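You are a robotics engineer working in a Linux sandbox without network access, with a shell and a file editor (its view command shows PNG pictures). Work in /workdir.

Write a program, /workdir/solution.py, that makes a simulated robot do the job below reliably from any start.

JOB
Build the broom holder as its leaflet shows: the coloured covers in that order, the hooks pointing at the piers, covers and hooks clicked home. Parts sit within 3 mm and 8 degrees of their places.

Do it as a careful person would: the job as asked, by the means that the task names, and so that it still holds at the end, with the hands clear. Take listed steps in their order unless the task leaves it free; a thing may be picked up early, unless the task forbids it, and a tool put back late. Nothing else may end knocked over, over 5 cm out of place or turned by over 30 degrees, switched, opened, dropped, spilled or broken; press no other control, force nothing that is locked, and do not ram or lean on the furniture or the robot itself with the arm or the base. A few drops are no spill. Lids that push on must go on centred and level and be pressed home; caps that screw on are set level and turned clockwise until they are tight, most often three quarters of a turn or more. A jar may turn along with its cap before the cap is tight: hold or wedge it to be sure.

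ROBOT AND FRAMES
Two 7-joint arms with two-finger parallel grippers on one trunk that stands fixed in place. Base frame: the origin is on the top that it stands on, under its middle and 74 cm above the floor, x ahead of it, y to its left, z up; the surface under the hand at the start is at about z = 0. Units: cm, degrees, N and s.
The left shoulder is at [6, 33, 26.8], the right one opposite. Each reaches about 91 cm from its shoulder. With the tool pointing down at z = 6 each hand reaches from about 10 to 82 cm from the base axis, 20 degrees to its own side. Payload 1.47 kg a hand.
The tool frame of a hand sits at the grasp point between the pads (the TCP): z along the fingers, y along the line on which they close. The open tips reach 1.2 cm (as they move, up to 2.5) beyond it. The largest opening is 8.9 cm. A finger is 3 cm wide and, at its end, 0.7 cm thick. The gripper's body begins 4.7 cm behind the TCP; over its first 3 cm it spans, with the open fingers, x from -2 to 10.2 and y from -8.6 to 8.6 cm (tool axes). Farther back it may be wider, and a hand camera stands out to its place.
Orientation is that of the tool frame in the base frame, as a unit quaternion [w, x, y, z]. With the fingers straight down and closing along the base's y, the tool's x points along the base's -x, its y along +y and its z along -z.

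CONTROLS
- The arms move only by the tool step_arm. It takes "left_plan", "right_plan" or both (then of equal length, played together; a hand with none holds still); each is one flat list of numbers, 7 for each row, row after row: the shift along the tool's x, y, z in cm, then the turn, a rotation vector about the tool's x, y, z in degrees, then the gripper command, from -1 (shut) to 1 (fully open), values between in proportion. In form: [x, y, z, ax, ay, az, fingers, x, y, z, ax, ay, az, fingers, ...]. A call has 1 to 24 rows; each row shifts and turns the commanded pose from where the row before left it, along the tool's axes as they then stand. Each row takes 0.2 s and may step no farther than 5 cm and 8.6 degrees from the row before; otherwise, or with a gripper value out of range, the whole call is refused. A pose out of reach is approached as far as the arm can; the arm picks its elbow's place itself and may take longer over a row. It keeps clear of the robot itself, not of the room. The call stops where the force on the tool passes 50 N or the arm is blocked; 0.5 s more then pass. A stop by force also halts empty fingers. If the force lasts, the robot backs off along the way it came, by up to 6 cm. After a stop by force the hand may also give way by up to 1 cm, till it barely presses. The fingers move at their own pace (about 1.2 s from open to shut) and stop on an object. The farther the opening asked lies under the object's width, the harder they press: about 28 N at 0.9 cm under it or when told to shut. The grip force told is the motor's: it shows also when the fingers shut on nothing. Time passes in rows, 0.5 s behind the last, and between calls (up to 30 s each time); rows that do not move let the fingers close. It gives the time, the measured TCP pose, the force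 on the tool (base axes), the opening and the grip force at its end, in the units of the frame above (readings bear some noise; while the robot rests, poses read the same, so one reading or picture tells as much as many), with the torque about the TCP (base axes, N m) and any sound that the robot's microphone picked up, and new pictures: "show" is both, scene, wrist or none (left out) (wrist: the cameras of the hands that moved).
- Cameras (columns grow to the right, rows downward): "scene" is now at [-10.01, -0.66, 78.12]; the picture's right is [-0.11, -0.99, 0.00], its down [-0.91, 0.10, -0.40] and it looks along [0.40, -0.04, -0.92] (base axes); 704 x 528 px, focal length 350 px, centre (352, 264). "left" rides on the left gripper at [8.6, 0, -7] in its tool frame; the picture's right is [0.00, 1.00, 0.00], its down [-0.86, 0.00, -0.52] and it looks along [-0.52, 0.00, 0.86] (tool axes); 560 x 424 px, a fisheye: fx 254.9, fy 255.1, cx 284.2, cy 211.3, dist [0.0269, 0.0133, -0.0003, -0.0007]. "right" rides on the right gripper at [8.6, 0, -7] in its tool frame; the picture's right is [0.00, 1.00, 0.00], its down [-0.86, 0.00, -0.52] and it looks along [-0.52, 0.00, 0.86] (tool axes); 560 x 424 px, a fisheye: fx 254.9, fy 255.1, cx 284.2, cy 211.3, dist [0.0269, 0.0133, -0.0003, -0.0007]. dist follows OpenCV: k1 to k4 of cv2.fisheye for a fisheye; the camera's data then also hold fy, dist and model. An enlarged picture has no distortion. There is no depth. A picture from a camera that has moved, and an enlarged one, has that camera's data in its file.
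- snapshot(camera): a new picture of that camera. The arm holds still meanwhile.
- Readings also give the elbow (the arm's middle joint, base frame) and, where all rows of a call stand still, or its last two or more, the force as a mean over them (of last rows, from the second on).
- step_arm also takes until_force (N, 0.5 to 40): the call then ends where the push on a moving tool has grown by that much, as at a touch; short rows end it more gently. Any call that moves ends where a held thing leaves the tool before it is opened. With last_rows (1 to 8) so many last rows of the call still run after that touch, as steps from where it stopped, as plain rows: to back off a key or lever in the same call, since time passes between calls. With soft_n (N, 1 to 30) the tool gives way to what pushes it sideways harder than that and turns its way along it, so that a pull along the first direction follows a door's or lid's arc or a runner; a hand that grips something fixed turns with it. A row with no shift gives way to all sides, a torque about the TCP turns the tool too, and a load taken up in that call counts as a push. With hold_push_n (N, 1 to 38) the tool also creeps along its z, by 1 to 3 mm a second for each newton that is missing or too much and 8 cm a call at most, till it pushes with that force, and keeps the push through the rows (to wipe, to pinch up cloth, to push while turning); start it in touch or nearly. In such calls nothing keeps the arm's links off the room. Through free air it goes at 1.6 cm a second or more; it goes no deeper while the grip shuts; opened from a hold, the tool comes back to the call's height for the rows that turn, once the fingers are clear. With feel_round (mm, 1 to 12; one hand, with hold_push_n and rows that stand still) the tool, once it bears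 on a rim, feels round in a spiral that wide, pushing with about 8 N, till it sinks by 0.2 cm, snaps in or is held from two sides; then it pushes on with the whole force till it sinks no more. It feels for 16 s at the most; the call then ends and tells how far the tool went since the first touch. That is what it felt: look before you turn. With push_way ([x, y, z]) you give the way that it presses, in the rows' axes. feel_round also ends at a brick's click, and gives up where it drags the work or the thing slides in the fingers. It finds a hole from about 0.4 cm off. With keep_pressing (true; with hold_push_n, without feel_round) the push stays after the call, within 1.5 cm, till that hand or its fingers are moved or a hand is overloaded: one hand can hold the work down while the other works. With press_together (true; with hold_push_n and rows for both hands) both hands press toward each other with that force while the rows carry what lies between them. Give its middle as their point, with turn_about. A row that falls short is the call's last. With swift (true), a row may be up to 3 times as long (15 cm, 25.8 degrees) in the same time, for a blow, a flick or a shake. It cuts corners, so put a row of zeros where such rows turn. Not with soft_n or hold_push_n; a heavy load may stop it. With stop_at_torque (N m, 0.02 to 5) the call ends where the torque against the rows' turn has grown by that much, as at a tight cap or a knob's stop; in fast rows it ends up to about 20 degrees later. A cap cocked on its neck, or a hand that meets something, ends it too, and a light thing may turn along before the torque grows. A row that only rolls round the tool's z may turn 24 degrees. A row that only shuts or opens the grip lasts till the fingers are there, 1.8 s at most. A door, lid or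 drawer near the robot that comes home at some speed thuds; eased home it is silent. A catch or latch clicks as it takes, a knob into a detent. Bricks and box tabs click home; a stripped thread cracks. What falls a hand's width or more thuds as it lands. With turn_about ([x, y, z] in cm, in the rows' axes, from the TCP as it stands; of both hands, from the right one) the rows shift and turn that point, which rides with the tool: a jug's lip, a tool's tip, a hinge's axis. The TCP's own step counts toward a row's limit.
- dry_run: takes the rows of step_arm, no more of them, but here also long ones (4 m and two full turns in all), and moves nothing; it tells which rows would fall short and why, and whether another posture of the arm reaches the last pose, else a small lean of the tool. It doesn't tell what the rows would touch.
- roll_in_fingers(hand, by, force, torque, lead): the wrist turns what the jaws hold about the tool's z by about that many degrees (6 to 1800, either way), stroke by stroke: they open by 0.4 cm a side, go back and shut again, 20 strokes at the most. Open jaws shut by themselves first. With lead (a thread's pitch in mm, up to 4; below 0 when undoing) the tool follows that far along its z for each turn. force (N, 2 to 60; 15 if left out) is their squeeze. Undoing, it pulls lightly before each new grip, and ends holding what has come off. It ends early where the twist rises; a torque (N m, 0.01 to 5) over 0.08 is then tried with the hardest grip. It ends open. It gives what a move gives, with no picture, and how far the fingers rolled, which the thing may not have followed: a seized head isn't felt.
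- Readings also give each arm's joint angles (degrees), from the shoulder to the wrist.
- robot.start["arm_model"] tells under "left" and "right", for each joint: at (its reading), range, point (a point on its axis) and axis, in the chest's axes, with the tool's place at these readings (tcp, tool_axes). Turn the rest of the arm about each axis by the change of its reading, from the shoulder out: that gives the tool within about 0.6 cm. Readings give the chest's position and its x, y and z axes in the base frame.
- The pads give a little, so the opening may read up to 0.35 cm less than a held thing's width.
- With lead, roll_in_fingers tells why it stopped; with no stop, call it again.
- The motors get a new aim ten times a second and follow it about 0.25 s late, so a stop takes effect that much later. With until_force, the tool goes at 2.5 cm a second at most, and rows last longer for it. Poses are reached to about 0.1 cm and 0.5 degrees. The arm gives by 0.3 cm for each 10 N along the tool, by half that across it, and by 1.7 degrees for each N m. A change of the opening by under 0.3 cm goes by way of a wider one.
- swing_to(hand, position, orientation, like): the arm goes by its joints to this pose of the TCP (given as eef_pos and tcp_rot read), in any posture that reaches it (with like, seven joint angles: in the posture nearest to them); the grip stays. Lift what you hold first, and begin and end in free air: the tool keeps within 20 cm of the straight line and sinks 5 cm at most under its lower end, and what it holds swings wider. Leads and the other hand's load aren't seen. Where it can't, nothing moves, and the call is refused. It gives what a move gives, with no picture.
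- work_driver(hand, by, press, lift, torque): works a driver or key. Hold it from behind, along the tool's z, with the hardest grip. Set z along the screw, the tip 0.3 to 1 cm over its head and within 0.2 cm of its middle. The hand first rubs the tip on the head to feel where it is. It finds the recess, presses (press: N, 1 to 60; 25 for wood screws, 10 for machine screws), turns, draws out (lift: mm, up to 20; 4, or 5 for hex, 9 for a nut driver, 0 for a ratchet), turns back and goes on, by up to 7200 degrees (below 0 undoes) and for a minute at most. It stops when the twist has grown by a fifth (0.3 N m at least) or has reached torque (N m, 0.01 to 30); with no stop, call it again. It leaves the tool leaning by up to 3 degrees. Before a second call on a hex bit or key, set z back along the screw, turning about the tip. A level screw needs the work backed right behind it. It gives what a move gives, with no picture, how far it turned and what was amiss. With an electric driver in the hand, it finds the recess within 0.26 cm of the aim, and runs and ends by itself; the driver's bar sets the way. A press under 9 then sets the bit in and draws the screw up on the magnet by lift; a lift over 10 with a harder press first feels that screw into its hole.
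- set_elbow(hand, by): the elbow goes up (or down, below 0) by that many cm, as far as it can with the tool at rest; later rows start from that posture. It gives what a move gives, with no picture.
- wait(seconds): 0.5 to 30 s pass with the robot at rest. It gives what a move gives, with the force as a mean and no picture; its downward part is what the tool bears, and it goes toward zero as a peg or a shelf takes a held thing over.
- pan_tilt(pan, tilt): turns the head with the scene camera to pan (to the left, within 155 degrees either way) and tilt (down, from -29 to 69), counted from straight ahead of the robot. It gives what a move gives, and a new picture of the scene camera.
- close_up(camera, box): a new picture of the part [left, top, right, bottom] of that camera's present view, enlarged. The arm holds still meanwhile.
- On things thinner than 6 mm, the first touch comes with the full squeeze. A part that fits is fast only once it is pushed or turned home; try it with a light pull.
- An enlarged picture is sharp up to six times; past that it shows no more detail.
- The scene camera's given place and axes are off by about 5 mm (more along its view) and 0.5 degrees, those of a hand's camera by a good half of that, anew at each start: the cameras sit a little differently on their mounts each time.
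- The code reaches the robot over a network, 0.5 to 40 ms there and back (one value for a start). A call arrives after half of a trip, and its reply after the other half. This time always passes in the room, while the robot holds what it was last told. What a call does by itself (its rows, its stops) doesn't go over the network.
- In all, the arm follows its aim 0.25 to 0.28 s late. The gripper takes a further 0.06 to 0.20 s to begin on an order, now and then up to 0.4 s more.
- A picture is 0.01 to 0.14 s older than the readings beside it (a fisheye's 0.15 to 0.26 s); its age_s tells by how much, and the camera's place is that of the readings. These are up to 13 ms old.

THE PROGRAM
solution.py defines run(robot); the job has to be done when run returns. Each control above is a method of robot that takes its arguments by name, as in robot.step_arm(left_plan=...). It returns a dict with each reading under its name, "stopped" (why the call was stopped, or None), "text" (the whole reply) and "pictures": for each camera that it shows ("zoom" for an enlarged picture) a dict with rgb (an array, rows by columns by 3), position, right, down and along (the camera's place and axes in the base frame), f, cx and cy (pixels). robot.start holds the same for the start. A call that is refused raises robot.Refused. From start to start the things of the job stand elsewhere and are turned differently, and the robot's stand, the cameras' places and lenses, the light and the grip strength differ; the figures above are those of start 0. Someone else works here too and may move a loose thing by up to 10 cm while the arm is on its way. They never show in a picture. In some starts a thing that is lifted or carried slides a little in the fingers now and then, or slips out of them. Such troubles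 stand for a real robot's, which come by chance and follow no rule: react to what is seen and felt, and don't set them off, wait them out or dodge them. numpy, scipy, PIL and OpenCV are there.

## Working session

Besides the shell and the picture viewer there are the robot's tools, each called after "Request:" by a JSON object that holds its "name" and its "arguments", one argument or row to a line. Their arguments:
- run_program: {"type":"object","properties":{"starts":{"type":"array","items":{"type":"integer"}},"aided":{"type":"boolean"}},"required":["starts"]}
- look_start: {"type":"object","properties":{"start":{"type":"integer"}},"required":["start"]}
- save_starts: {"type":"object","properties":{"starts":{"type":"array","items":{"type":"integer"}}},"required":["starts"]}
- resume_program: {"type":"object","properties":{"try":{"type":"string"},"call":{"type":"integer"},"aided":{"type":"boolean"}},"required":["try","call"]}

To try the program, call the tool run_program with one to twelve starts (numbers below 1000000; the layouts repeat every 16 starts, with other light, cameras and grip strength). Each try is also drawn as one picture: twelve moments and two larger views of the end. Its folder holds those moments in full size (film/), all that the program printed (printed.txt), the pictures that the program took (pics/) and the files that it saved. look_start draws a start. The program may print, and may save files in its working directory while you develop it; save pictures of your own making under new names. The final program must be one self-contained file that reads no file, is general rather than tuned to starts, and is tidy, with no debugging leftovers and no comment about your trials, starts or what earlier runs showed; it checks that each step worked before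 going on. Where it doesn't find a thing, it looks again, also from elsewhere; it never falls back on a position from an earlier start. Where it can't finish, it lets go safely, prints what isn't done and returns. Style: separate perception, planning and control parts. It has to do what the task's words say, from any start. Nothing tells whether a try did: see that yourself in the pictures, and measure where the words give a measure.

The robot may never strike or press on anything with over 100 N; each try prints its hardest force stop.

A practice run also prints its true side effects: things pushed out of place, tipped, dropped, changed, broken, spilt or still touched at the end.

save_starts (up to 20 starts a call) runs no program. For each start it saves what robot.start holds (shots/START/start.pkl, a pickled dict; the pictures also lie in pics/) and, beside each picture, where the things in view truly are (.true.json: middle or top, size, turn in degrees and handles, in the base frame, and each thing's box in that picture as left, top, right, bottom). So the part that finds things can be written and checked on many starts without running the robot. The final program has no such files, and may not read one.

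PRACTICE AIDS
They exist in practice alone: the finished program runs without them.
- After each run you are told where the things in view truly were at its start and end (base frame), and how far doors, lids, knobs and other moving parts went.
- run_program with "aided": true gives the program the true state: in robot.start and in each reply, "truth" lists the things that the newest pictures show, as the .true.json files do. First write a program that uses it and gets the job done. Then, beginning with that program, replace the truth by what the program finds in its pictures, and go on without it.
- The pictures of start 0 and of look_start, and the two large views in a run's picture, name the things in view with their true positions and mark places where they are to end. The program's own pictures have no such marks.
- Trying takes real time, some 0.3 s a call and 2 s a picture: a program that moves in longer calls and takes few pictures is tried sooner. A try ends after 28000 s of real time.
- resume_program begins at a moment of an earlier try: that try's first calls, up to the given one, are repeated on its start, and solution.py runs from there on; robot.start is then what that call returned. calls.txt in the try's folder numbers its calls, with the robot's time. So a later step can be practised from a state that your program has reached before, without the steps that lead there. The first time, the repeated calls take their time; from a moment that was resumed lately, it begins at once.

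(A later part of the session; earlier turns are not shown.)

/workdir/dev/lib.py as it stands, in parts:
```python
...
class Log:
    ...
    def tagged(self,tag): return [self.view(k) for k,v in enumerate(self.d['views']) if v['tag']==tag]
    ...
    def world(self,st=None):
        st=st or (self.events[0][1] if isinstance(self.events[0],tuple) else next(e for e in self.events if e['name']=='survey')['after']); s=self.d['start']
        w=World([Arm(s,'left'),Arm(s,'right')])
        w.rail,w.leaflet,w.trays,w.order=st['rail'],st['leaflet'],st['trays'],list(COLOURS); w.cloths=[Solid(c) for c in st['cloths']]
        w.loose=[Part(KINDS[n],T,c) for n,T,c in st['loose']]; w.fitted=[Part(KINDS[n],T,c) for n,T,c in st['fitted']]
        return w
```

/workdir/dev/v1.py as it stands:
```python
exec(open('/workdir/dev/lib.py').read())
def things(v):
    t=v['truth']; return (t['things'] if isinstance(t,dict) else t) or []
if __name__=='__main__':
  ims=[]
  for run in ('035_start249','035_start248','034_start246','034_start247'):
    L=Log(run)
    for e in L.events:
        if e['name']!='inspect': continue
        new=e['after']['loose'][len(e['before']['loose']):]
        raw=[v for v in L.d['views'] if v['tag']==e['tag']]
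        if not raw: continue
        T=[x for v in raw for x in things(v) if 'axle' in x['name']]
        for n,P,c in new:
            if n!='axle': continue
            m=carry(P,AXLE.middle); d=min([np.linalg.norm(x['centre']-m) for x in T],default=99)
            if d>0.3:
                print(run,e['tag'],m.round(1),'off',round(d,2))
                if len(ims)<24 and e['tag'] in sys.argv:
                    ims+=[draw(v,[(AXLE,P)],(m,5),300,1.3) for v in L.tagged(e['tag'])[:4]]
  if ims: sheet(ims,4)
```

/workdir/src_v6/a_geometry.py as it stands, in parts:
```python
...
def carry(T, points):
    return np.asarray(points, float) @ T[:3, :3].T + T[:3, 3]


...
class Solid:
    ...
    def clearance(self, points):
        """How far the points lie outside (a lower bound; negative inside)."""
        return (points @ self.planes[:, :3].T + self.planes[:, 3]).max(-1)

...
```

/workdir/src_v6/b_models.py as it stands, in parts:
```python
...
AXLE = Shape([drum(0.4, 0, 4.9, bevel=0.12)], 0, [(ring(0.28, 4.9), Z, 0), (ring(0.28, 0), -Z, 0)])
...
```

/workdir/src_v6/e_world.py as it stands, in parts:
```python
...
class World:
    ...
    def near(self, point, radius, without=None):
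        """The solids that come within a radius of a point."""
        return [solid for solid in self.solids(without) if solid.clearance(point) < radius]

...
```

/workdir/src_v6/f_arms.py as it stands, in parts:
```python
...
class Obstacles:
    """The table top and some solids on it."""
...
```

Request:
{"name": "run_program", "arguments": {
  "starts": [250,252],
  "aided": true
}}

```text
start 250: the program ran to its end; ended at 2034 s after 1135 calls; force stops 0; side effects: none; picture: runs/036_start250/film.png
truly, at the start (base frame, cm): holder rail middle [32.2, 0.1, 3.5], turned 19.0 degrees; steel axle middle [30.4, 41.6, 2.9], turned -91.0 degrees; rubber roller middle [22.9, 16.1, 1.4], turned -91.0 degrees; steel axle middle [30.4, 37.2, 2.9], turned -91.0 degrees; rubber roller middle [47.6, 17.9, 1.4], turned 138.0 degrees; steel axle middle [30.3, 32.8, 2.9], turned -91.0 degrees; rubber roller middle [50.4, 28.4, 1.8], turned -100.0 degrees; steel axle middle [30.3, 28.4, 2.9], turned -91.0 degrees; rubber roller middle [17.2, 28.8, 1.4], turned -64.0 degrees; red cover middle [46.8, -34.2, 1.0], turned 48.0 degrees; yellow cover middle [47.1, -14.8, 0.6], turned -167.0 degrees; green cover middle [40.3, -35.7, 1.0], turned -90.0 degrees; blue cover middle [40.3, -27.3, 1.0], turned -90.0 degrees; cloth hook middle [31.1, -14.6, 2.3], turned -168.0 degrees; cloth hook middle [17.9, -21.9, 2.3], turned 74.0 degrees; cloth hook middle [19.3, -27.4, 2.3], turned -105.0 degrees
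truly, at the end (base frame, cm): holder rail middle [32.2, 0.1, 3.5], turned 19.0 degrees; steel axle middle [33.1, 20.7, 0.8], turned 97.0 degrees; rubber roller middle [22.9, 16.1, 1.4], turned -91.0 degrees; steel axle middle [28.9, 0.4, 4.5], turned -172.0 degrees; rubber roller middle [47.6, 17.9, 1.4], turned 138.0 degrees; steel axle middle [36.4, 3.0, 4.5], turned -91.0 degrees; rubber roller middle [47.6, 25.5, 1.8], turned -89.0 degrees; steel axle middle [28.1, 20.3, 0.8], turned -76.0 degrees; rubber roller middle [17.2, 28.8, 1.4], turned -64.0 degrees; red cover middle [67.5, -31.8, 1.0], turned 125.0 degrees; yellow cover middle [47.1, -14.3, 0.6], turned -172.0 degrees; green cover middle [53.8, -34.8, 1.0], turned -116.0 degrees; blue cover middle [54.3, -25.0, 1.0], turned -59.0 degrees; cloth hook middle [31.1, -14.6, 2.3], turned -168.0 degrees; cloth hook middle [17.9, -21.9, 2.3], turned 74.0 degrees; cloth hook middle [19.3, -27.4, 2.3], turned -105.0 degrees
Trying again: the axle slipped out of the fingers.
Trying again: the axle slipped out of the fingers.
Trying again: the axle slipped out of the fingers.
Trying again: the axle slipped out of the fingers.
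Trying again: the axle was not gripped.
Trying again: the axle lay too tight to be gripped.
Trying again: the axle was not gripped.
Trying again: the axle was not gripped.
Trying again: the axle slipped out of the fingers.
Trying again: the axle was not gripped.
Trying again: the axle was not gripped.
Not done: 2 of the axles are not fitted.
Not done: 4 of the rollers are not fitted.
Not done: 4 of the covers are not fitted.
Not done: 5 of the hooks are not fitted.

start 252: the program ran to its end; ended at 1992 s after 1093 calls; force stops 0; side effects: none; picture: runs/036_start252/film.png
truly, at the start (base frame, cm): holder rail middle [26.3, 1.2, 3.5], turned 73.0 degrees; steel axle middle [26.2, 40.8, 2.9], turned -86.0 degrees; rubber roller middle [37.2, 39.5, 1.8], turned 87.0 degrees; steel axle middle [26.5, 36.4, 2.9], turned -86.0 degrees; rubber roller middle [45.4, 41.1, 1.8], turned -104.0 degrees; steel axle middle [26.8, 32.0, 2.9], turned -86.0 degrees; rubber roller middle [41.5, 19.6, 1.4], turned -133.0 degrees; steel axle middle [27.1, 27.6, 2.9], turned -86.0 degrees; rubber roller middle [46.9, 7.6, 1.4], turned -53.0 degrees; red cover middle [47.3, -35.7, 1.0], turned -90.0 degrees; yellow cover middle [46.0, -16.8, 0.6], turned -64.0 degrees; green cover middle [40.3, -35.7, 1.0], turned -90.0 degrees; blue cover middle [40.3, -27.3, 1.0], turned -90.0 degrees; cloth hook middle [14.6, -23.2, 2.3], turned 168.0 degrees; cloth hook middle [16.7, -32.4, 2.3], turned 170.0 degrees; cloth hook middle [25.8, -32.3, 2.7], turned -12.0 degrees
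truly, at the end (base frame, cm): holder rail middle [26.3, 1.2, 3.5], turned 73.0 degrees; steel axle middle [28.7, 14.0, 4.5], turned -59.0 degrees; rubber roller middle [38.9, 39.6, 1.8], turned 88.0 degrees; steel axle middle [36.2, 39.1, 0.8], turned -162.0 degrees; rubber roller middle [46.8, 41.6, 1.8], turned -101.0 degrees; steel axle middle [26.4, 6.4, 4.5], turned 59.0 degrees; steel axle middle [28.3, 25.7, 0.8], turned 94.0 degrees; rubber roller middle [46.9, 7.6, 1.4], turned -53.0 degrees; red cover middle [47.3, -35.7, 1.0], turned -90.0 degrees; yellow cover middle [46.0, -16.8, 0.6], turned -64.0 degrees; green cover middle [40.3, -35.7, 1.0], turned -90.0 degrees; blue cover middle [40.3, -27.3, 1.0], turned -90.0 degrees; cloth hook middle [14.6, -23.2, 2.3], turned 168.0 degrees; cloth hook middle [16.7, -32.4, 2.3], turned 170.0 degrees; cloth hook middle [25.8, -32.3, 2.7], turned -12.0 degrees; cloth hook middle [32.6, -23.6, 2.7], turned 15.0 degrees
Trying again: the axle slipped out of the fingers.
Trying again: the axle slipped out of the fingers.
Trying again: the axle slipped out of the fingers.
Trying again: the axle slipped out of the fingers.
Trying again: the axle lay too tight to be gripped.
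Trying again: the axle was not gripped.
Trying again: the axle lay too tight to be gripped.
Trying again: the axle slipped out of the fingers.
Trying again: no axle is found that can be gripped.
Not done: 2 of the axles are not fitted.
Not done: 4 of the rollers are not fitted.
Not done: 4 of the covers are not fitted.
Not done: 5 of the hooks are not fitted.
```

View /workdir/runs/036_start250/film.png

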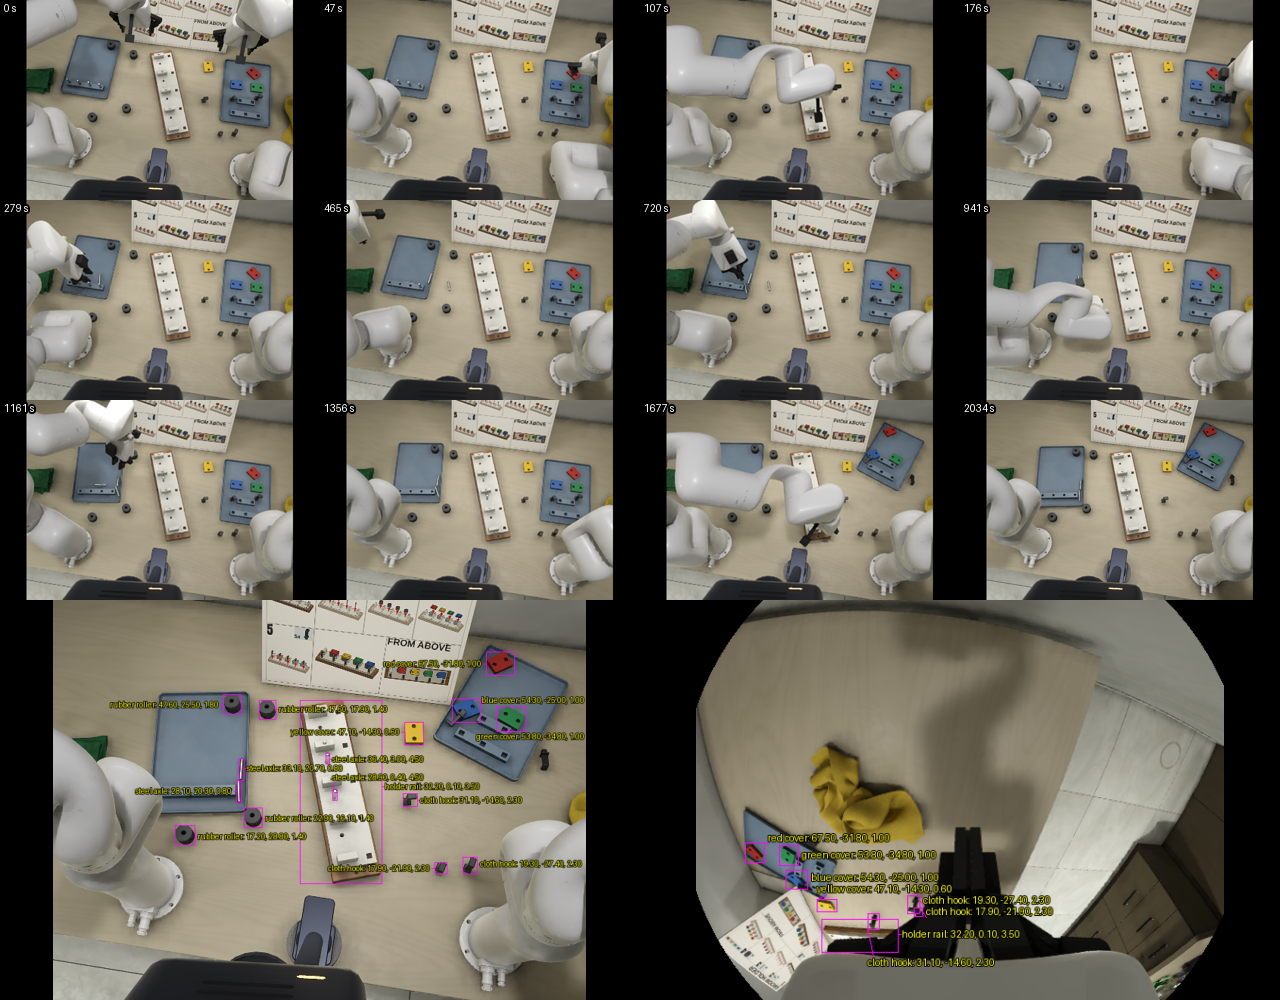

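```bash
cd /workdir; grep -v "touch step_arm\|REFUSED\|confirm#\|sight_rail\|bring#\|fetch#" runs/036_start250/trace.txt | cut -c1-190 | grep -v "approach#.*-> $\|approach#.*grip(" | head -120
```

```text
[   2 c2 v0] survey#0 
[ 196 c82 v24]  inspect#1 [ 33.25 -25.75   2.17] black -> hook@[ 33.  -25.9   2.6][1.0] best 0.84
[ 220 c94 v28]  inspect#2 [ 31.   -14.5    2.18] black -> hook@[ 31.1 -14.6   2.2][1.0] best 0.74
[ 244 c106 v32]  inspect#3 [ 35.25 -35.75   2.18] black -> hook@[ 35.2 -35.9   2.6][1.0] best 0.82
[ 267 c118 v36]  inspect#4 [ 19.25 -27.5    2.19] black -> hook@[ 19.3 -27.4   2.2][1.0] best 0.81
[ 288 c130 v40]  inspect#5 [ 18.25 -22.     2.1 ] black -> hook@[ 17.9 -21.9   2.2][1.0] best 0.82
[ 288 c130 v40] survey#0 -> rail [32.19  0.11  0.  ] 19.1 ['red', 'yellow', 'green', 'blue'] {'axle': 4, 'roller': 4, 'cover': 4, 'hook': 5}
[ 299 c135 v40]  pick#8 axle@[30.4 41.6  2.8] left grip(w0.8 c0.53) at[30.63 41.67  5.08] tilt15
[ 309 c141 v41]  INJECT drop axle [30.98 29.59 14.69]
[ 310 c142 v41]      heard: thud
[ 312 c144 v41] look_for#10 axle@[30.2 29.3  2.2]
[ 333 c156 v45]  inspect#11 [30.19 29.33  2.2 ] steel -> axle@[34.3 30.   0.7][-0.04] best 0.76
[ 338 c159 v45]  pick#14 axle@[30.3 37.2  2.8] left grip(w0.8 c0.53) at[30.45 37.44  5.08] tilt15
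[ 349 c165 v46]  INJECT drop axle [30.78 32.44 14.36]
[ 353 c168 v46] look_for#16 axle@[30.3 31.7  2.2]
[ 379 c180 v50]  inspect#17 [30.34 31.71  2.2 ] steel -> axle@[31.7 33.7  0.5][0.0] best 0.73
[ 387 c183 v50]  pick#20 axle@[30.3 32.8  2.8] left grip(w0.8 c0.53) at[30.49 32.98  5.08] tilt15
[ 401 c189 v51]  INJECT drop axle [30.81 24.06 14.5 ]
[ 402 c190 v51]      heard: thud
[ 404 c192 v51] look_for#22 axle@[30.2 23.5  1.8]
[ 429 c204 v55]  inspect#23 [30.17 23.54  1.8 ] steel -> [] best 0.55
[ 429 c204 v55] survey#24 
[ 546 c257 v71]  inspect#25 [34.25 17.5   1.37] steel -> axle@[33.3 17.3  0.4][-0.0] best 0.87
[ 577 c271 v75]  inspect#26 [ 24.5  -40.5    1.69] steel -> [] best 0.53
[ 609 c284 v79]  inspect#27 [33.5  25.5   1.55] steel -> axle@[35.1 25.7  0.7][-0.0] best 0.89
[ 645 c301 v83]  inspect#28 [-1.   28.75  1.2 ] steel -> [] best 0.46
[ 670 c313 v87]  inspect#29 [30.35 39.37  2.5 ] steel -> [] best 0.50
[ 702 c325 v91]  inspect#30 [15.2  -5.78  4.5 ] steel -> [] best 0.64
[ 731 c337 v95]  inspect#31 [20.87 -3.82  4.5 ] steel -> [] best 0.50
[ 762 c349 v99]  inspect#32 [26.54 -1.86  4.5 ] steel -> [] best 0.43
[ 791 c361 v103]  inspect#33 [32.22  0.1   4.5 ] steel -> [] best 0.57
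[ 817 c373 v107]  inspect#34 [37.89  2.06  4.5 ] steel -> [] best 0.55
[ 843 c385 v111]  inspect#35 [43.56  4.02  4.5 ] steel -> [] best 0.52
[ 869 c397 v115]  inspect#36 [49.23  5.97  4.5 ] steel -> [] best 0.81
[ 869 c397 v115] survey#24 -> rail [32.21  0.1  -0.  ] 19.1 ['red', 'yellow', 'green', 'blue'] {'axle': 3, 'roller': 4, 'cover': 4, 'hook': 5}
[ 876 c400 v115]  pick#39 axle@[30.2 28.4  2.8] left grip(w0.8 c0.53) at[30.45 28.55  5.08] tilt15
[ 889 c406 v116]  INJECT drop axle [30.55 26.48 14.31]
[ 890 c407 v116]      heard: thud
[ 892 c409 v116] look_for#41 axle@[29.9 26.   2.2]
[ 920 c421 v120]  inspect#42 [29.92 25.97  2.2 ] steel -> axle@[30.4 26.5  0.8][0.0] best 0.84
[ 935 c424 v120]  pick#47 axle@[33.3 17.3  0.4] left grip(w0.8 c1.94) at[34.73 17.71  2.97] tilt30
[ 947 c430 v121] insert#49 left
[ 954 c435 v122]  sight_load#51 left -> d[ 0.   -0.   -0.02  0.21  0.12 -0.  ] share 0.78/0.78 n1 w0.8 tilt60 TRUE [-0.    0.02  0.04] [0.8, 0.8, 4.9]
[ 959 c438 v123]  push#53 left T[35.97  0.47  6.07] False -> -0.06
[ 964 c442 v124]  sits_home#54  axle@[5.  1.4 4.4] -> True d[-0.   -0.   -0.06  0.07  0.04  0.02] share 0.85
[ 989 c450 v124]  pick#59 axle@[30.4 26.5  0.8] right grip(w4.9 c3.38) at[30.67 25.83  3.35] tilt12
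[1000 c456 v125]   pick#59 SETBACK the axle was not gripped [0.94]
[1000 c456 v125] look_for#61 axle@[30.4 26.5  0.8]
[1032 c472 v129]  inspect#62 [30.43 26.5   0.76] steel -> axle@[29.6 26.2  0.8][0.06] best 0.71
[1037 c472 v129]  free_up#70 axle@[29.6 26.2  0.8]
[1091 c481 v130]   free_up#70 SETBACK the axle lay too tight to be gripped [0.81]
[1091 c481 v130] look_for#72 axle@[29.3 22.7  0.8]
[1117 c493 v134]  inspect#73 [29.34 22.65  0.76] steel -> axle@[29.5 21.3  0.8][0.12] best 0.65
[1128 c496 v134]  pick#77 axle@[29.5 21.3  0.8] left grip(w0.8 c1.04) at[27.72 20.01  3.13] tilt38
[1136 c502 v135]   pick#77 SETBACK the axle was not gripped [0.85]
[1136 c502 v135] look_for#79 axle@[29.5 21.4  0.8]
[1162 c515 v139]  inspect#80 [29.45 21.36  0.83] steel -> axle@[29.6 21.3  0.5][0.04] best 0.71
[1162 c515 v139] survey#81 
[1274 c586 v154]    no travel right [  1.54 -20.46  17.37]
[1276 c587 v154]    no travel right [  1.54 -20.46  17.37]
[1276 c587 v154]    no travel right [  2.71 -19.63  17.37]
[1277 c588 v154]    no travel right [  0.62 -21.56  17.37]
[1287 c593 v155]  inspect#82 [  5.25 -24.5    2.55] steel -> [] best 0.36
[1324 c607 v159]  inspect#83 [ 50.75 -41.     1.61] steel -> axle@[ 47.2 -41.5   1. ][-0.0] best 0.81
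[1356 c620 v163]  inspect#84 [ 50.75 -22.     1.56] steel -> [] best 0.70
[1399 c635 v167]  inspect#85 [35.25 22.    1.68] steel -> axle@[34.4 22.1  0.8][0.0] best 0.86
[1436 c647 v171]  inspect#86 [28.86 25.41  2.5 ] steel -> axle@[31.7 29.1  0.8][-0.0] best 0.86
[1436 c647 v171] survey#81 -> rail [32.22  0.11 -0.  ] 19.1 ['red', 'yellow', 'green', 'blue'] {'axle': 3, 'roller': 4, 'cover': 4, 'hook': 5}
[1447 c650 v171]  pick#89 axle@[31.7 29.1  0.8] left grip(w0.8 c3.09) at[32.26 26.91  3.38] tilt46
[1470 c657 v172] insert#91 left
[1481 c661 v173]  sight_load#93 left -> d[ 0.01  0.01  0.03  0.05 -0.04  0.  ] share 0.91/0.91 n1 w0.8 tilt45 TRUE [0.04 0.   0.06] [0.8, 0.8, 4.9]
[1487 c664 v174]  push#95 left T[28.4  -2.15  6.63] False -> 0.01
[1493 c668 v175]  sits_home#96  axle@[-3.   1.4  4.4] -> True d[-0.01  0.   -0.01 -0.03 -0.13  0.01] share 0.96
[1503 c672 v175]  pick#99 axle@[34.4 22.1  0.8] left grip(w0.8 c3.09) at[36.14 21.86  3.35] tilt46
[1518 c678 v176]   pick#99 SETBACK the axle was not gripped [0.72]
[1518 c678 v176] look_for#101 axle@[34.2 22.1  0.8]
[1546 c690 v180]  inspect#102 [34.25 22.13  0.81] steel -> axle@[34.2 22.2  0.7][0.05] best 0.71
[1546 c690 v180] survey#103 
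[1672 c741 v196]  inspect#104 [ -1.5  -52.75   1.85] steel -> [] best 0.47
[1700 c755 v200]  inspect#105 [32.5  21.75  1.74] steel -> axle@[29.5 21.4  0.8][0.01] best 0.83
[1700 c755 v200] survey#103 -> rail [32.22  0.14 -0.  ] 19.1 ['red', 'yellow', 'green', 'blue'] {'axle': 2, 'roller': 4, 'cover': 4, 'hook': 5}
[1717 c762 v200]  pick#109 axle@[ 47.2 -41.5   1. ] right grip(w0.8 c1.13) at[ 45.24 -41.92   3.21] tilt32
[1733 c769 v201] insert#111 right
[1736 c770 v201]      STOPPED stopped (right hand): the held thing left the tool; the commanded pose is now the measured one swing_to None [ 50.82 -41.58  27.75] F [-0.3, 2.0, -1.3]
[1737 c771 v201]  insert#111 SETBACK the axle slipped out of the fingers []
[1737 c771 v201] look_for#113 axle@[ 53.1 -41.7   1.8]
[1766 c786 v205]  inspect#114 [ 53.08 -41.72   1.8 ] steel -> [] best 0.60
[1766 c786 v205] survey#115 
[1872 c838 v221]  inspect#116 [ 50.5  -22.     1.97] black -> hook@[ 51.7 -22.9   1.9][-0.43] best 0.77
[1896 c850 v225]  inspect#117 [ 43.75 -42.25   1.89] black -> hook@[ 45.2 -42.1   0.7][0.25] best 0.78
[1929 c862 v228]    no travel left [-5.2  25.07 16.4 ]
[1935 c864 v228]    no travel left [-5.2  25.07 16.4 ]
[1935 c864 v228]    no travel left [-3.98 24.19 16.4 ]
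[1936 c865 v228]    no travel left [-6.15 26.23 16.4 ]
[1937 c866 v228]    no travel left [-2.58 23.65 16.4 ]
[1938 c867 v228]    no travel left [-6.76 27.6  16.4 ]
[1951 c872 v229]  inspect#118 [-1.25 29.25  1.31] steel -> [] best 0.40
[1991 c888 v233]  inspect#119 [ 61.75 -46.75   1.82] steel -> [] best 0.74
[2018 c901 v237]  inspect#120 [28.74 25.45  2.5 ] steel -> [] best 0.61
[2041 c913 v241]  inspect#121 [27.49 34.16  2.5 ] steel -> [] best 0.50
[2068 c925 v245]  inspect#122 [15.18 -5.75  4.5 ] steel -> [] best 0.57
[2091 c937 v249]  inspect#123 [20.85 -3.79  4.5 ] steel -> [] best 0.39
[2112 c949 v253]  inspect#124 [26.52 -1.84  4.5 ] steel -> [] best 0.39
[2133 c961 v257]  inspect#125 [32.2   0.12  4.5 ] steel -> [] best 0.39
[2156 c973 v261]  inspect#126 [37.87  2.08  4.5 ] steel -> [] best 0.41
[2177 c985 v265]  inspect#127 [43.54  4.03  4.5 ] steel -> [] best 0.41
[2195 c997 v269]  inspect#128 [49.21  5.99  4.5 ] steel -> [] best 0.60
[2195 c997 v269] survey#115 -> rail [32.2   0.12 -0.  ] 19.0 ['red', 'yellow', 'green', 'blue'] {'axle': 1, 'roller': 4, 'cover': 4, 'hook': 5}
[2215 c1001 v269]  pick#132 axle@[29.5 21.4  0.8] left grip(w4.9 c2.20) at[29.71 21.1   3.2 ] tilt20
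[2222 c1005 v270]       STOPPED stopped in row 1 (left hand): the held thing left the tool; the commanded pose is now the measured one step_arm None [29.91 21.14  3.94] F [-0.5, 1.0, 1.6]
[2225 c1007 v270]   pick#132 SETBACK the axle was not gripped [0.88]
[2225 c1007 v270] look_for#134 axle@[29.6 21.4  0.8]
[2249 c1020 v274]  inspect#135 [29.6  21.43  0.77] steel -> axle@[33.  21.6  0.8][0.02] best 0.78
[2262 c1024 v274]  pick#139 axle@[33.  21.6  0.8] left grip(w4.9 c4.08) at[32.94 21.93  3.46] tilt41
[2272 c1032 v275]   pick#139 SETBACK the axle was not gripped [0.59]
[2272 c1032 v275] look_for#141 axle@[33.  21.8  0.8]
[2291 c1045 v279]  inspect#142 [33.03 21.76  0.76] steel -> [] best 0.67
[2291 c1045 v279] survey#143 
[2370 c1096 v295]  inspect#144 [ 61.25 -46.75   2.09] steel -> [] best 0.67
[2380 c1103 v297]    no travel right [ -2.98 -25.44  14.35]
```

```bash
cd /workdir; for n in 59 77 99 109 132 139; do grep -A7 " pick#$n axle" runs/036_start250/trace.txt | cut -c1-170; echo; done; grep -A12 "free_up#70 axle" runs/036_start250/trace.txt | cut -c1-170; echo ======; grep -v "REFUSED\|confirm#\|sight_rail\|bring#\|fetch#\|no travel" runs/036_start252/trace.txt | cut -c1-170 | grep -v "approach#.*-> $\|approach#.*grip(\|steel -> \[\]" | sed -n 8,120p
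```

```text
[ 989 c450 v124]  pick#59 axle@[30.4 26.5  0.8] right grip(w4.9 c3.38) at[30.67 25.83  3.35] tilt12
[ 992 c452 v125]   confirm#60 right axle@[30.4 26.5  0.8] -> d[0.01 0.03 0.34] share 0.94
[1000 c456 v125]   pick#59 SETBACK the axle was not gripped [0.94]
[1000 c456 v125]  fetch#55 SETBACK the axle was not gripped [0.94]
[1000 c456 v125] look_for#61 axle@[30.4 26.5  0.8]
[1032 c472 v129]  inspect#62 [30.43 26.5   0.76] steel -> axle@[29.6 26.2  0.8][0.06] best 0.71
[1032 c472 v129] fetch#63 axle
[1033 c472 v129]  approach#64 axle@[29.6 26.2  0.8]  -> 

[1128 c496 v134]  pick#77 axle@[29.5 21.3  0.8] left grip(w0.8 c1.04) at[27.72 20.01  3.13] tilt38
[1130 c498 v135]   confirm#78 left axle@[29.5 21.3  0.8] -> d[ 0.    0.   -1.35] share 0.85
[1134 c501 v135]       touch step_arm 6.0 [27.48 19.84  3.67] F [-0.5, -0.6, -0.6]
[1136 c502 v135]   pick#77 SETBACK the axle was not gripped [0.85]
[1136 c502 v135]  fetch#74 SETBACK the axle was not gripped [0.85]
[1136 c502 v135] look_for#79 axle@[29.5 21.4  0.8]
[1162 c515 v139]  inspect#80 [29.45 21.36  0.83] steel -> axle@[29.6 21.3  0.5][0.04] best 0.71
[1162 c515 v139] survey#81 

[1503 c672 v175]  pick#99 axle@[34.4 22.1  0.8] left grip(w0.8 c3.09) at[36.14 21.86  3.35] tilt46
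[1505 c674 v176]   confirm#100 left axle@[34.4 22.1  0.8] -> d[-0.15 -0.01  0.08] share 0.72
[1515 c677 v176]       touch step_arm 6.0 [37.07 21.7   4.38] F [-0.3, 0.5, 0.4]
[1518 c678 v176]   pick#99 SETBACK the axle was not gripped [0.72]
[1518 c678 v176]  fetch#97 SETBACK the axle was not gripped [0.72]
[1518 c678 v176] look_for#101 axle@[34.2 22.1  0.8]
[1546 c690 v180]  inspect#102 [34.25 22.13  0.81] steel -> axle@[34.2 22.2  0.7][0.05] best 0.71
[1546 c690 v180] survey#103 

[1717 c762 v200]  pick#109 axle@[ 47.2 -41.5   1. ] right grip(w0.8 c1.13) at[ 45.24 -41.92   3.21] tilt32
[1720 c764 v201]   confirm#110 right axle@[ 47.2 -41.5   1. ] -> d[ 0.46 -0.08  0.43] share 0.55
[1724 c766 v201]       touch step_arm 6.0 [ 45.72 -41.92   3.25] F [0.6, -0.3, 0.7]
[1725 c767 v201]       touch step_arm 1.5 [ 45.69 -41.93   3.25] F [-0.9, 0.1, 0.1]
[1733 c769 v201] insert#111 right
[1736 c770 v201]      STOPPED stopped (right hand): the held thing left the tool; the commanded pose is now the measured one swing_to None [ 50.82 -41.58  27.75] F [-0.3,
[1737 c771 v201]  bring#112 SETBACK the axle slipped out of the fingers []
[1737 c771 v201]  insert#111 SETBACK the axle slipped out of the fingers []

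[2215 c1001 v269]  pick#132 axle@[29.5 21.4  0.8] left grip(w4.9 c2.20) at[29.71 21.1   3.2 ] tilt20
[2217 c1003 v270]   confirm#133 left axle@[29.5 21.4  0.8] -> d[ 0.07 -0.02  0.47] share 0.88
[2220 c1004 v270]       touch step_arm 6.0 [29.7  21.13  3.56] F [1.1, 0.3, 1.6]
[2222 c1005 v270]       STOPPED stopped in row 1 (left hand): the held thing left the tool; the commanded pose is now the measured one step_arm None [29.91 21.14  3.94] F
[2225 c1007 v270]   pick#132 SETBACK the axle was not gripped [0.88]
[2225 c1007 v270]  fetch#129 SETBACK the axle was not gripped [0.88]
[2225 c1007 v270] look_for#134 axle@[29.6 21.4  0.8]
[2249 c1020 v274]  inspect#135 [29.6  21.43  0.77] steel -> axle@[33.  21.6  0.8][0.02] best 0.78

[2262 c1024 v274]  pick#139 axle@[33.  21.6  0.8] left grip(w4.9 c4.08) at[32.94 21.93  3.46] tilt41
[2264 c1026 v275]   confirm#140 left axle@[33.  21.6  0.8] -> d[0.03 0.14 0.54] share 0.59
[2272 c1032 v275]   pick#139 SETBACK the axle was not gripped [0.59]
[2272 c1032 v275]  fetch#136 SETBACK the axle was not gripped [0.59]
[2272 c1032 v275] look_for#141 axle@[33.  21.8  0.8]
[2291 c1045 v279]  inspect#142 [33.03 21.76  0.76] steel -> [] best 0.67
[2291 c1045 v279] survey#143 
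[2370 c1096 v295]  inspect#144 [ 61.25 -46.75   2.09] steel -> [] best 0.67

[1037 c472 v129]  free_up#70 axle@[29.6 26.2  0.8]
[1079 c477 v130]   confirm#71 left axle@[29.6 26.2  0.8] -> d[-0.23 -0.19 -0.55] share 0.81
[1085 c479 v130]       touch step_arm 2.0 [29.43 25.02  3.56] F [-0.3, 0.1, 1.1]
[1091 c481 v130]   free_up#70 SETBACK the axle lay too tight to be gripped [0.81]
[1091 c481 v130]  fetch#63 SETBACK the axle lay too tight to be gripped [0.81]
[1091 c481 v130] look_for#72 axle@[29.3 22.7  0.8]
[1117 c493 v134]  inspect#73 [29.34 22.65  0.76] steel -> axle@[29.5 21.3  0.8][0.12] best 0.65
[1117 c493 v134] fetch#74 axle
[1119 c493 v134]  approach#75 axle@[35.1 25.7  0.7]  -> 
[1128 c496 v134]  approach#76 axle@[29.5 21.3  0.8]  -> left grip(w0.8 c1.04) at[27.72 20.01  3.13] tilt38
[1128 c496 v134]  pick#77 axle@[29.5 21.3  0.8] left grip(w0.8 c1.04) at[27.72 20.01  3.13] tilt38
[1130 c498 v135]   confirm#78 left axle@[29.5 21.3  0.8] -> d[ 0.    0.   -1.35] share 0.85
[1134 c501 v135]       touch step_arm 6.0 [27.48 19.84  3.67] F [-0.5, -0.6, -0.6]
======
[ 303 c140 v40]  pick#8 axle@[26.2 40.9  2.8] left grip(w0.8 c0.53) at[26.45 40.99  5.08] tilt15
[ 314 c147 v41]  INJECT drop axle [26.33 28.94 14.35]
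[ 315 c148 v41]      heard: thud
[ 317 c150 v41] look_for#10 axle@[25.6 28.6  2.2]
[ 337 c163 v45] survey#12 
[ 456 c215 v61]  inspect#13 [33.75 26.    1.79] steel -> axle@[33.6 27.7  0.8][0.0] best 0.92
[ 456 c215 v61] survey#12 -> rail [26.32  1.14 -0.  ] 73.2 ['red', 'yellow', 'green', 'blue'] {'axle': 4, 'roller': 4, 'cover': 4, 'hook': 5}
[ 463 c218 v61]  pick#16 axle@[26.5 36.4  2.8] left grip(w0.8 c0.52) at[26.73 36.97  5.13] tilt30
[ 474 c224 v62]  INJECT drop axle [26.67 31.9  14.53]
[ 477 c227 v62] look_for#18 axle@[26.8 31.9  2.2]
[ 498 c239 v66] survey#20 
[ 935 c433 v126] survey#20 -> rail [26.32  1.16 -0.  ] 73.3 ['red', 'yellow', 'green', 'blue'] {'axle': 3, 'roller': 4, 'cover': 4, 'hook': 5}
[ 942 c436 v126]  pick#35 axle@[26.8 32.   2.8] left grip(w0.8 c0.52) at[27.03 32.59  5.13] tilt30
[ 953 c442 v127]  INJECT drop axle [26.87 23.62 14.71]
[ 954 c443 v127]      heard: thud
[ 955 c445 v127] look_for#37 axle@[26.8 23.7  1.8]
[ 975 c457 v131] survey#39 
[1089 c510 v147]  inspect#40 [17.5  17.25  1.32] steel -> axle@[18.4 17.5  0.4][0.0] best 0.71
[1398 c665 v195] survey#39 -> rail [26.32  1.14 -0.  ] 73.3 ['red', 'yellow', 'green', 'blue'] {'axle': 3, 'roller': 4, 'cover': 4, 'hook': 5}
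[1410 c668 v195]  pick#55 axle@[26.8 27.4  2.8] left grip(w0.8 c0.53) at[27.07 27.33  5.08] tilt15
[1430 c675 v196]  INJECT drop axle [27.03 25.56 14.51]
[1432 c676 v196]      heard: thud
[1434 c678 v196] look_for#57 axle@[26.1 25.7  2.2]
[1464 c690 v200]  inspect#58 [26.14 25.74  2.2 ] steel -> axle@[29.4 25.2  0.6][-0.05] best 0.69
[1477 c693 v200]  pick#61 axle@[33.6 27.7  0.8] left grip(w0.8 c3.09) at[34.17 25.55  3.37] tilt45
[1487 c698 v201]       touch step_arm 1.5 [34.22 25.47  3.45] F [-0.4, 0.4, 0.3]
[1495 c700 v201] insert#63 left
[1506 c704 v202]  sight_load#65 left -> d[ 0.01  0.01 -0.06 -0.01  0.02 -0.  ] share 0.71/0.71 n1 w0.8 tilt45 TRUE [ 0.04 -0.06  0.02] [0.8, 0.8, 4.9]
[1513 c707 v203]      touch step_arm 4.0 [30.59 12.07  7.79] F [-0.4, -0.8, 0.4]
[1515 c708 v203]      touch step_arm 7.0 [30.65 12.06  7.75] F [0.5, -0.3, -1.2]
[1519 c709 v203]      touch step_arm 10.0 [30.66 12.03  6.7 ] F [-0.7, -0.3, 0.9]
[1519 c709 v203]  push#67 left T[30.58 12.03  6.77] False -> -0.07
[1527 c713 v204]  sits_home#68  axle@[13.   1.4  4.4] -> True d[-0.02 -0.02 -0.13  0.05 -0.17 -0.03] share 0.94
[1537 c715 v204]  pick#72 axle@[18.4 17.5  0.4] left grip(w0.8 c2.80) at[20.51 18.37  3.05] tilt30
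[1545 c719 v205]       touch step_arm 1.5 [20.53 18.39  3.07] F [0.9, 0.1, 0.2]
[1553 c721 v205] insert#74 left
[1566 c725 v206]  sight_load#76 left -> d[-0.01  0.01  0.01 -0.14  0.26  0.  ] share 0.72/0.72 n1 w0.8 tilt60 TRUE [-0.   -0.04 -0.04] [0.8, 0.8, 4.9]
[1574 c728 v207]      touch step_arm 4.0 [28.89  5.15  6.75] F [0.8, -0.8, 0.5]
[1574 c728 v207]  push#78 left T[28.83  5.16  6.74] False -> 0.01
[1581 c732 v208]  sits_home#79  axle@[5.  1.4 4.4] -> True d[ 0.01  0.01 -0.1   0.08  0.1  -0.09] share 0.87
[1585 c732 v208]  free_up#84 axle@[29.4 25.2  0.6]
[1649 c739 v209]       touch step_arm 4.0 [28.96 28.63  3.48] F [0.3, -1.1, 0.9]
[1653 c740 v209]   free_up#84 SETBACK the axle lay too tight to be gripped [0.59]
[1653 c740 v209] look_for#86 axle@[29.7 23.7  0.6]
[1682 c752 v213]  inspect#87 [29.7  23.66  0.55] steel -> axle@[29.3 25.4  0.6][-0.01] best 0.78
[1704 c756 v213]  pick#91 axle@[29.3 25.4  0.6] left grip(w4.9 c3.38) at[29.25 26.29  3.12] tilt47
[1721 c764 v214]   pick#91 SETBACK the axle was not gripped [0.87]
[1721 c764 v214] look_for#93 axle@[29.4 25.5  0.6]
[1742 c777 v218] survey#95 
[1847 c829 v234]  inspect#96 [28.75 24.75  2.11] steel -> axle@[29.  24.5  0.6][-0.01] best 0.85
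[2156 c985 v282] survey#95 -> rail [26.3   1.15 -0.  ] 73.3 ['red', 'yellow', 'green', 'blue'] {'axle': 1, 'roller': 4, 'cover': 4, 'hook': 5}
[2160 c985 v282]  free_up#113 axle@[29.  24.5  0.6]
[2210 c992 v283]       touch step_arm 2.0 [28.79 23.44  3.94] F [0.4, 0.5, 2.0]
[2216 c994 v283]   free_up#113 SETBACK the axle lay too tight to be gripped [0.97]
[2216 c994 v283] look_for#115 axle@[33.7 23.4  0.6]
[2241 c1006 v287]  inspect#116 [33.69 23.36  0.63] steel -> axle@[29.4 24.8  0.6][-0.0] best 0.81
[2254 c1012 v287]  pick#119 axle@[29.4 24.8  0.6] right grip(w0.8 c3.99) at[27.61 23.91  3.33] tilt32
[2261 c1017 v288]       touch step_arm 1.5 [27.51 23.73  3.22] F [-0.1, 0.8, 0.4]
[2272 c1019 v288]       heard: thud
[2273 c1020 v288]   pick#119 SETBACK the axle slipped out of the fingers [0.94]
[2273 c1020 v288] look_for#121 axle@[29.2 24.5  2.2]
[2298 c1034 v292]  inspect#122 [29.2  24.48  2.2 ] steel -> axle@[28.2 25.6  0.7][-0.05] best 0.65
[2302 c1034 v292]  free_up#127 axle@[28.2 25.6  0.7]
[2302 c1034 v292] survey#128 
[2407 c1093 v307] WATCHDOG
[2407 c1093 v307] END clicks 0 fitted 2 t 1991.8
```

```bash
cd /workdir; cat > dev/v4.py <<'E'
exec(open('/workdir/dev/lib.py').read())
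for run in ('036_start250','036_start252'):
    L=Log(run)
    print(run,[(e['tag'],e['load'][0][0],[v[2] for v in e['hands'].values()]) for e in L.events if e['name']=='insert'])
    for e in L.events:
        if e['name']=='inspect' and len(e['after']['loose'])>len(e['before']['loose']) and e['after']['loose'][-1][0]=='axle':
            w=L.world(e['before']); T=e['after']['loose'][-1][1]; m=carry(T,AXLE.middle)
            ax=carry(T,np.outer([0.5,2.45,4.4],Z))
            vs=L.tagged(e['tag']); tr=L.d['views'][vs[-1].index]['truth']; tr=tr['things'] if isinstance(tr,dict) else tr
            x=min((t for t in tr if 'axle' in t['name']),key=lambda t:np.linalg.norm(t['centre']-m),default=None)
            print(e['tag'],m,Obstacles(w.near(m,10)).clearance(ax,1.0),None if x is None else x['centre']-m)
E
timeout 300 python3 dev/v4.py; cat dev/v3.py
```

```text
036_start250 [('insert49', 'axle', [0.8, 8.9]), ('insert91', 'axle', [0.8, 6.7]), ('insert111', 'axle', [2.1, 0.5])]
inspect11 [34.253 30.017  0.708] [0.384 0.308 0.231] [ 0.047 -0.117  0.092]
inspect17 [31.727 33.749  0.546] [0.141 0.147 0.152] [0.173 0.051 0.254]
inspect25 [33.282 17.308  0.401] [0.409 0.401 0.394] [-0.082 -0.008 -0.001]
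inspect27 [35.126 25.681  0.687] [0.29  0.287 0.246] [-0.026  0.119  0.113]
inspect42 [30.428 26.453  0.761] [0.359 0.361 0.362] [-0.028  0.047  0.039]
inspect62 [29.567 26.17   0.759] [0.176 0.359 0.434] [-0.067 -0.07   0.041]
inspect73 [29.482 21.306  0.832] [0.596 0.832 1.   ] [-0.082 -0.006 -0.032]
inspect80 [29.603 21.279  0.541] [0.468 0.541 0.614] [0.097 0.121 0.259]
inspect83 [ 47.246 -41.458   0.977] [-0.02 -0.01 -0.  ] [-10.846  44.458   3.523]
inspect85 [34.392 22.139  0.811] [0.409 0.411 0.413] [ 0.008 -0.039 -0.011]
inspect86 [31.654 29.052  0.796] [0.403 0.396 0.389] [-0.054 -0.052  0.004]
inspect102 [34.217 22.216  0.671] [0.177 0.271 0.365] [ 0.083 -0.016  0.129]
inspect105 [29.547 21.436  0.773] [0.358 0.374 0.39 ] [-0.047 -0.036  0.027]
inspect135 [33.004 21.596  0.76 ] [0.326 0.36  0.393] [-0.004  0.004  0.04 ]
036_start252 [('insert63', 'axle', [0.8, 8.9]), ('insert74', 'axle', [0.8, 8.9])]
inspect13 [33.628 27.696  0.772] [0.37  0.372 0.375] [-0.028  0.004  0.028]
inspect40 [18.407 17.54   0.363] [0.363 0.363 0.364] [-0.007 -0.04   0.037]
inspect58 [29.417 25.174  0.554] [0.177 0.154 0.057] [-0.117  0.026  0.246]
inspect87 [29.344 25.387  0.612] [0.236 0.211 0.187] [-0.044  0.013  0.188]
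inspect96 [29.041 24.5    0.635] [0.246 0.235 0.224] [-0.041  0.1    0.165]
inspect116 [29.431 24.761  0.642] [0.248 0.242 0.237] [-0.131  0.039  0.158]
inspect122 [28.208 25.636  0.718] [0.416 0.319 0.221] [0.092 0.064 0.082]
exec(open('/workdir/dev/v1.py').read().split("if __name__")[0])
part=int(sys.argv[1]); n=0
for run in ('035_start249','035_start248','034_start246','034_start247'):
    L=Log(run)
    for e in L.events:
        if e['name']!='inspect': continue
        raw=[v for v in L.d['views'] if v['tag']==e['tag']]
        if len(raw)<2 or not any(f[0]=='axle' for f in e['fits']): continue
        n+=1
        if n%2!=part: continue
        p=raw[0]['point']; w=L.world(e['before']); views=L.tagged(e['tag']); others=w.near(p,10)
        known=[carry(P,AXLE.middle) for k,P,c in e['before']['loose'] if k=='axle']+[carry(w.rail@P,AXLE.middle) for k,P,c in e['before']['fitted'] if k=='axle']
        T=[x for x in things(raw[0])+things(raw[-1]) if 'axle' in x['name'] and all(np.linalg.norm(x['centre']-k)>1 for k in known)]
        near=min([np.linalg.norm((x['centre']-p)[:2]) for x in T],default=99)
        t0=time.time(); merit,P=likeliest_pose(views,Volume(views,'steel',p,others),AXLES,p,others)
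        d=min([np.linalg.norm(x['centre']-carry(P,AXLE.middle)) for x in T],default=99) if P is not None else 99
        print(run[-3:],e['tag'],f'near {near:.1f} merit {merit:.2f} off {d:.2f}', 'TRUE' if d<0.5 else 'false',f'{time.time()-t0:.0f}s',flush=True)
```

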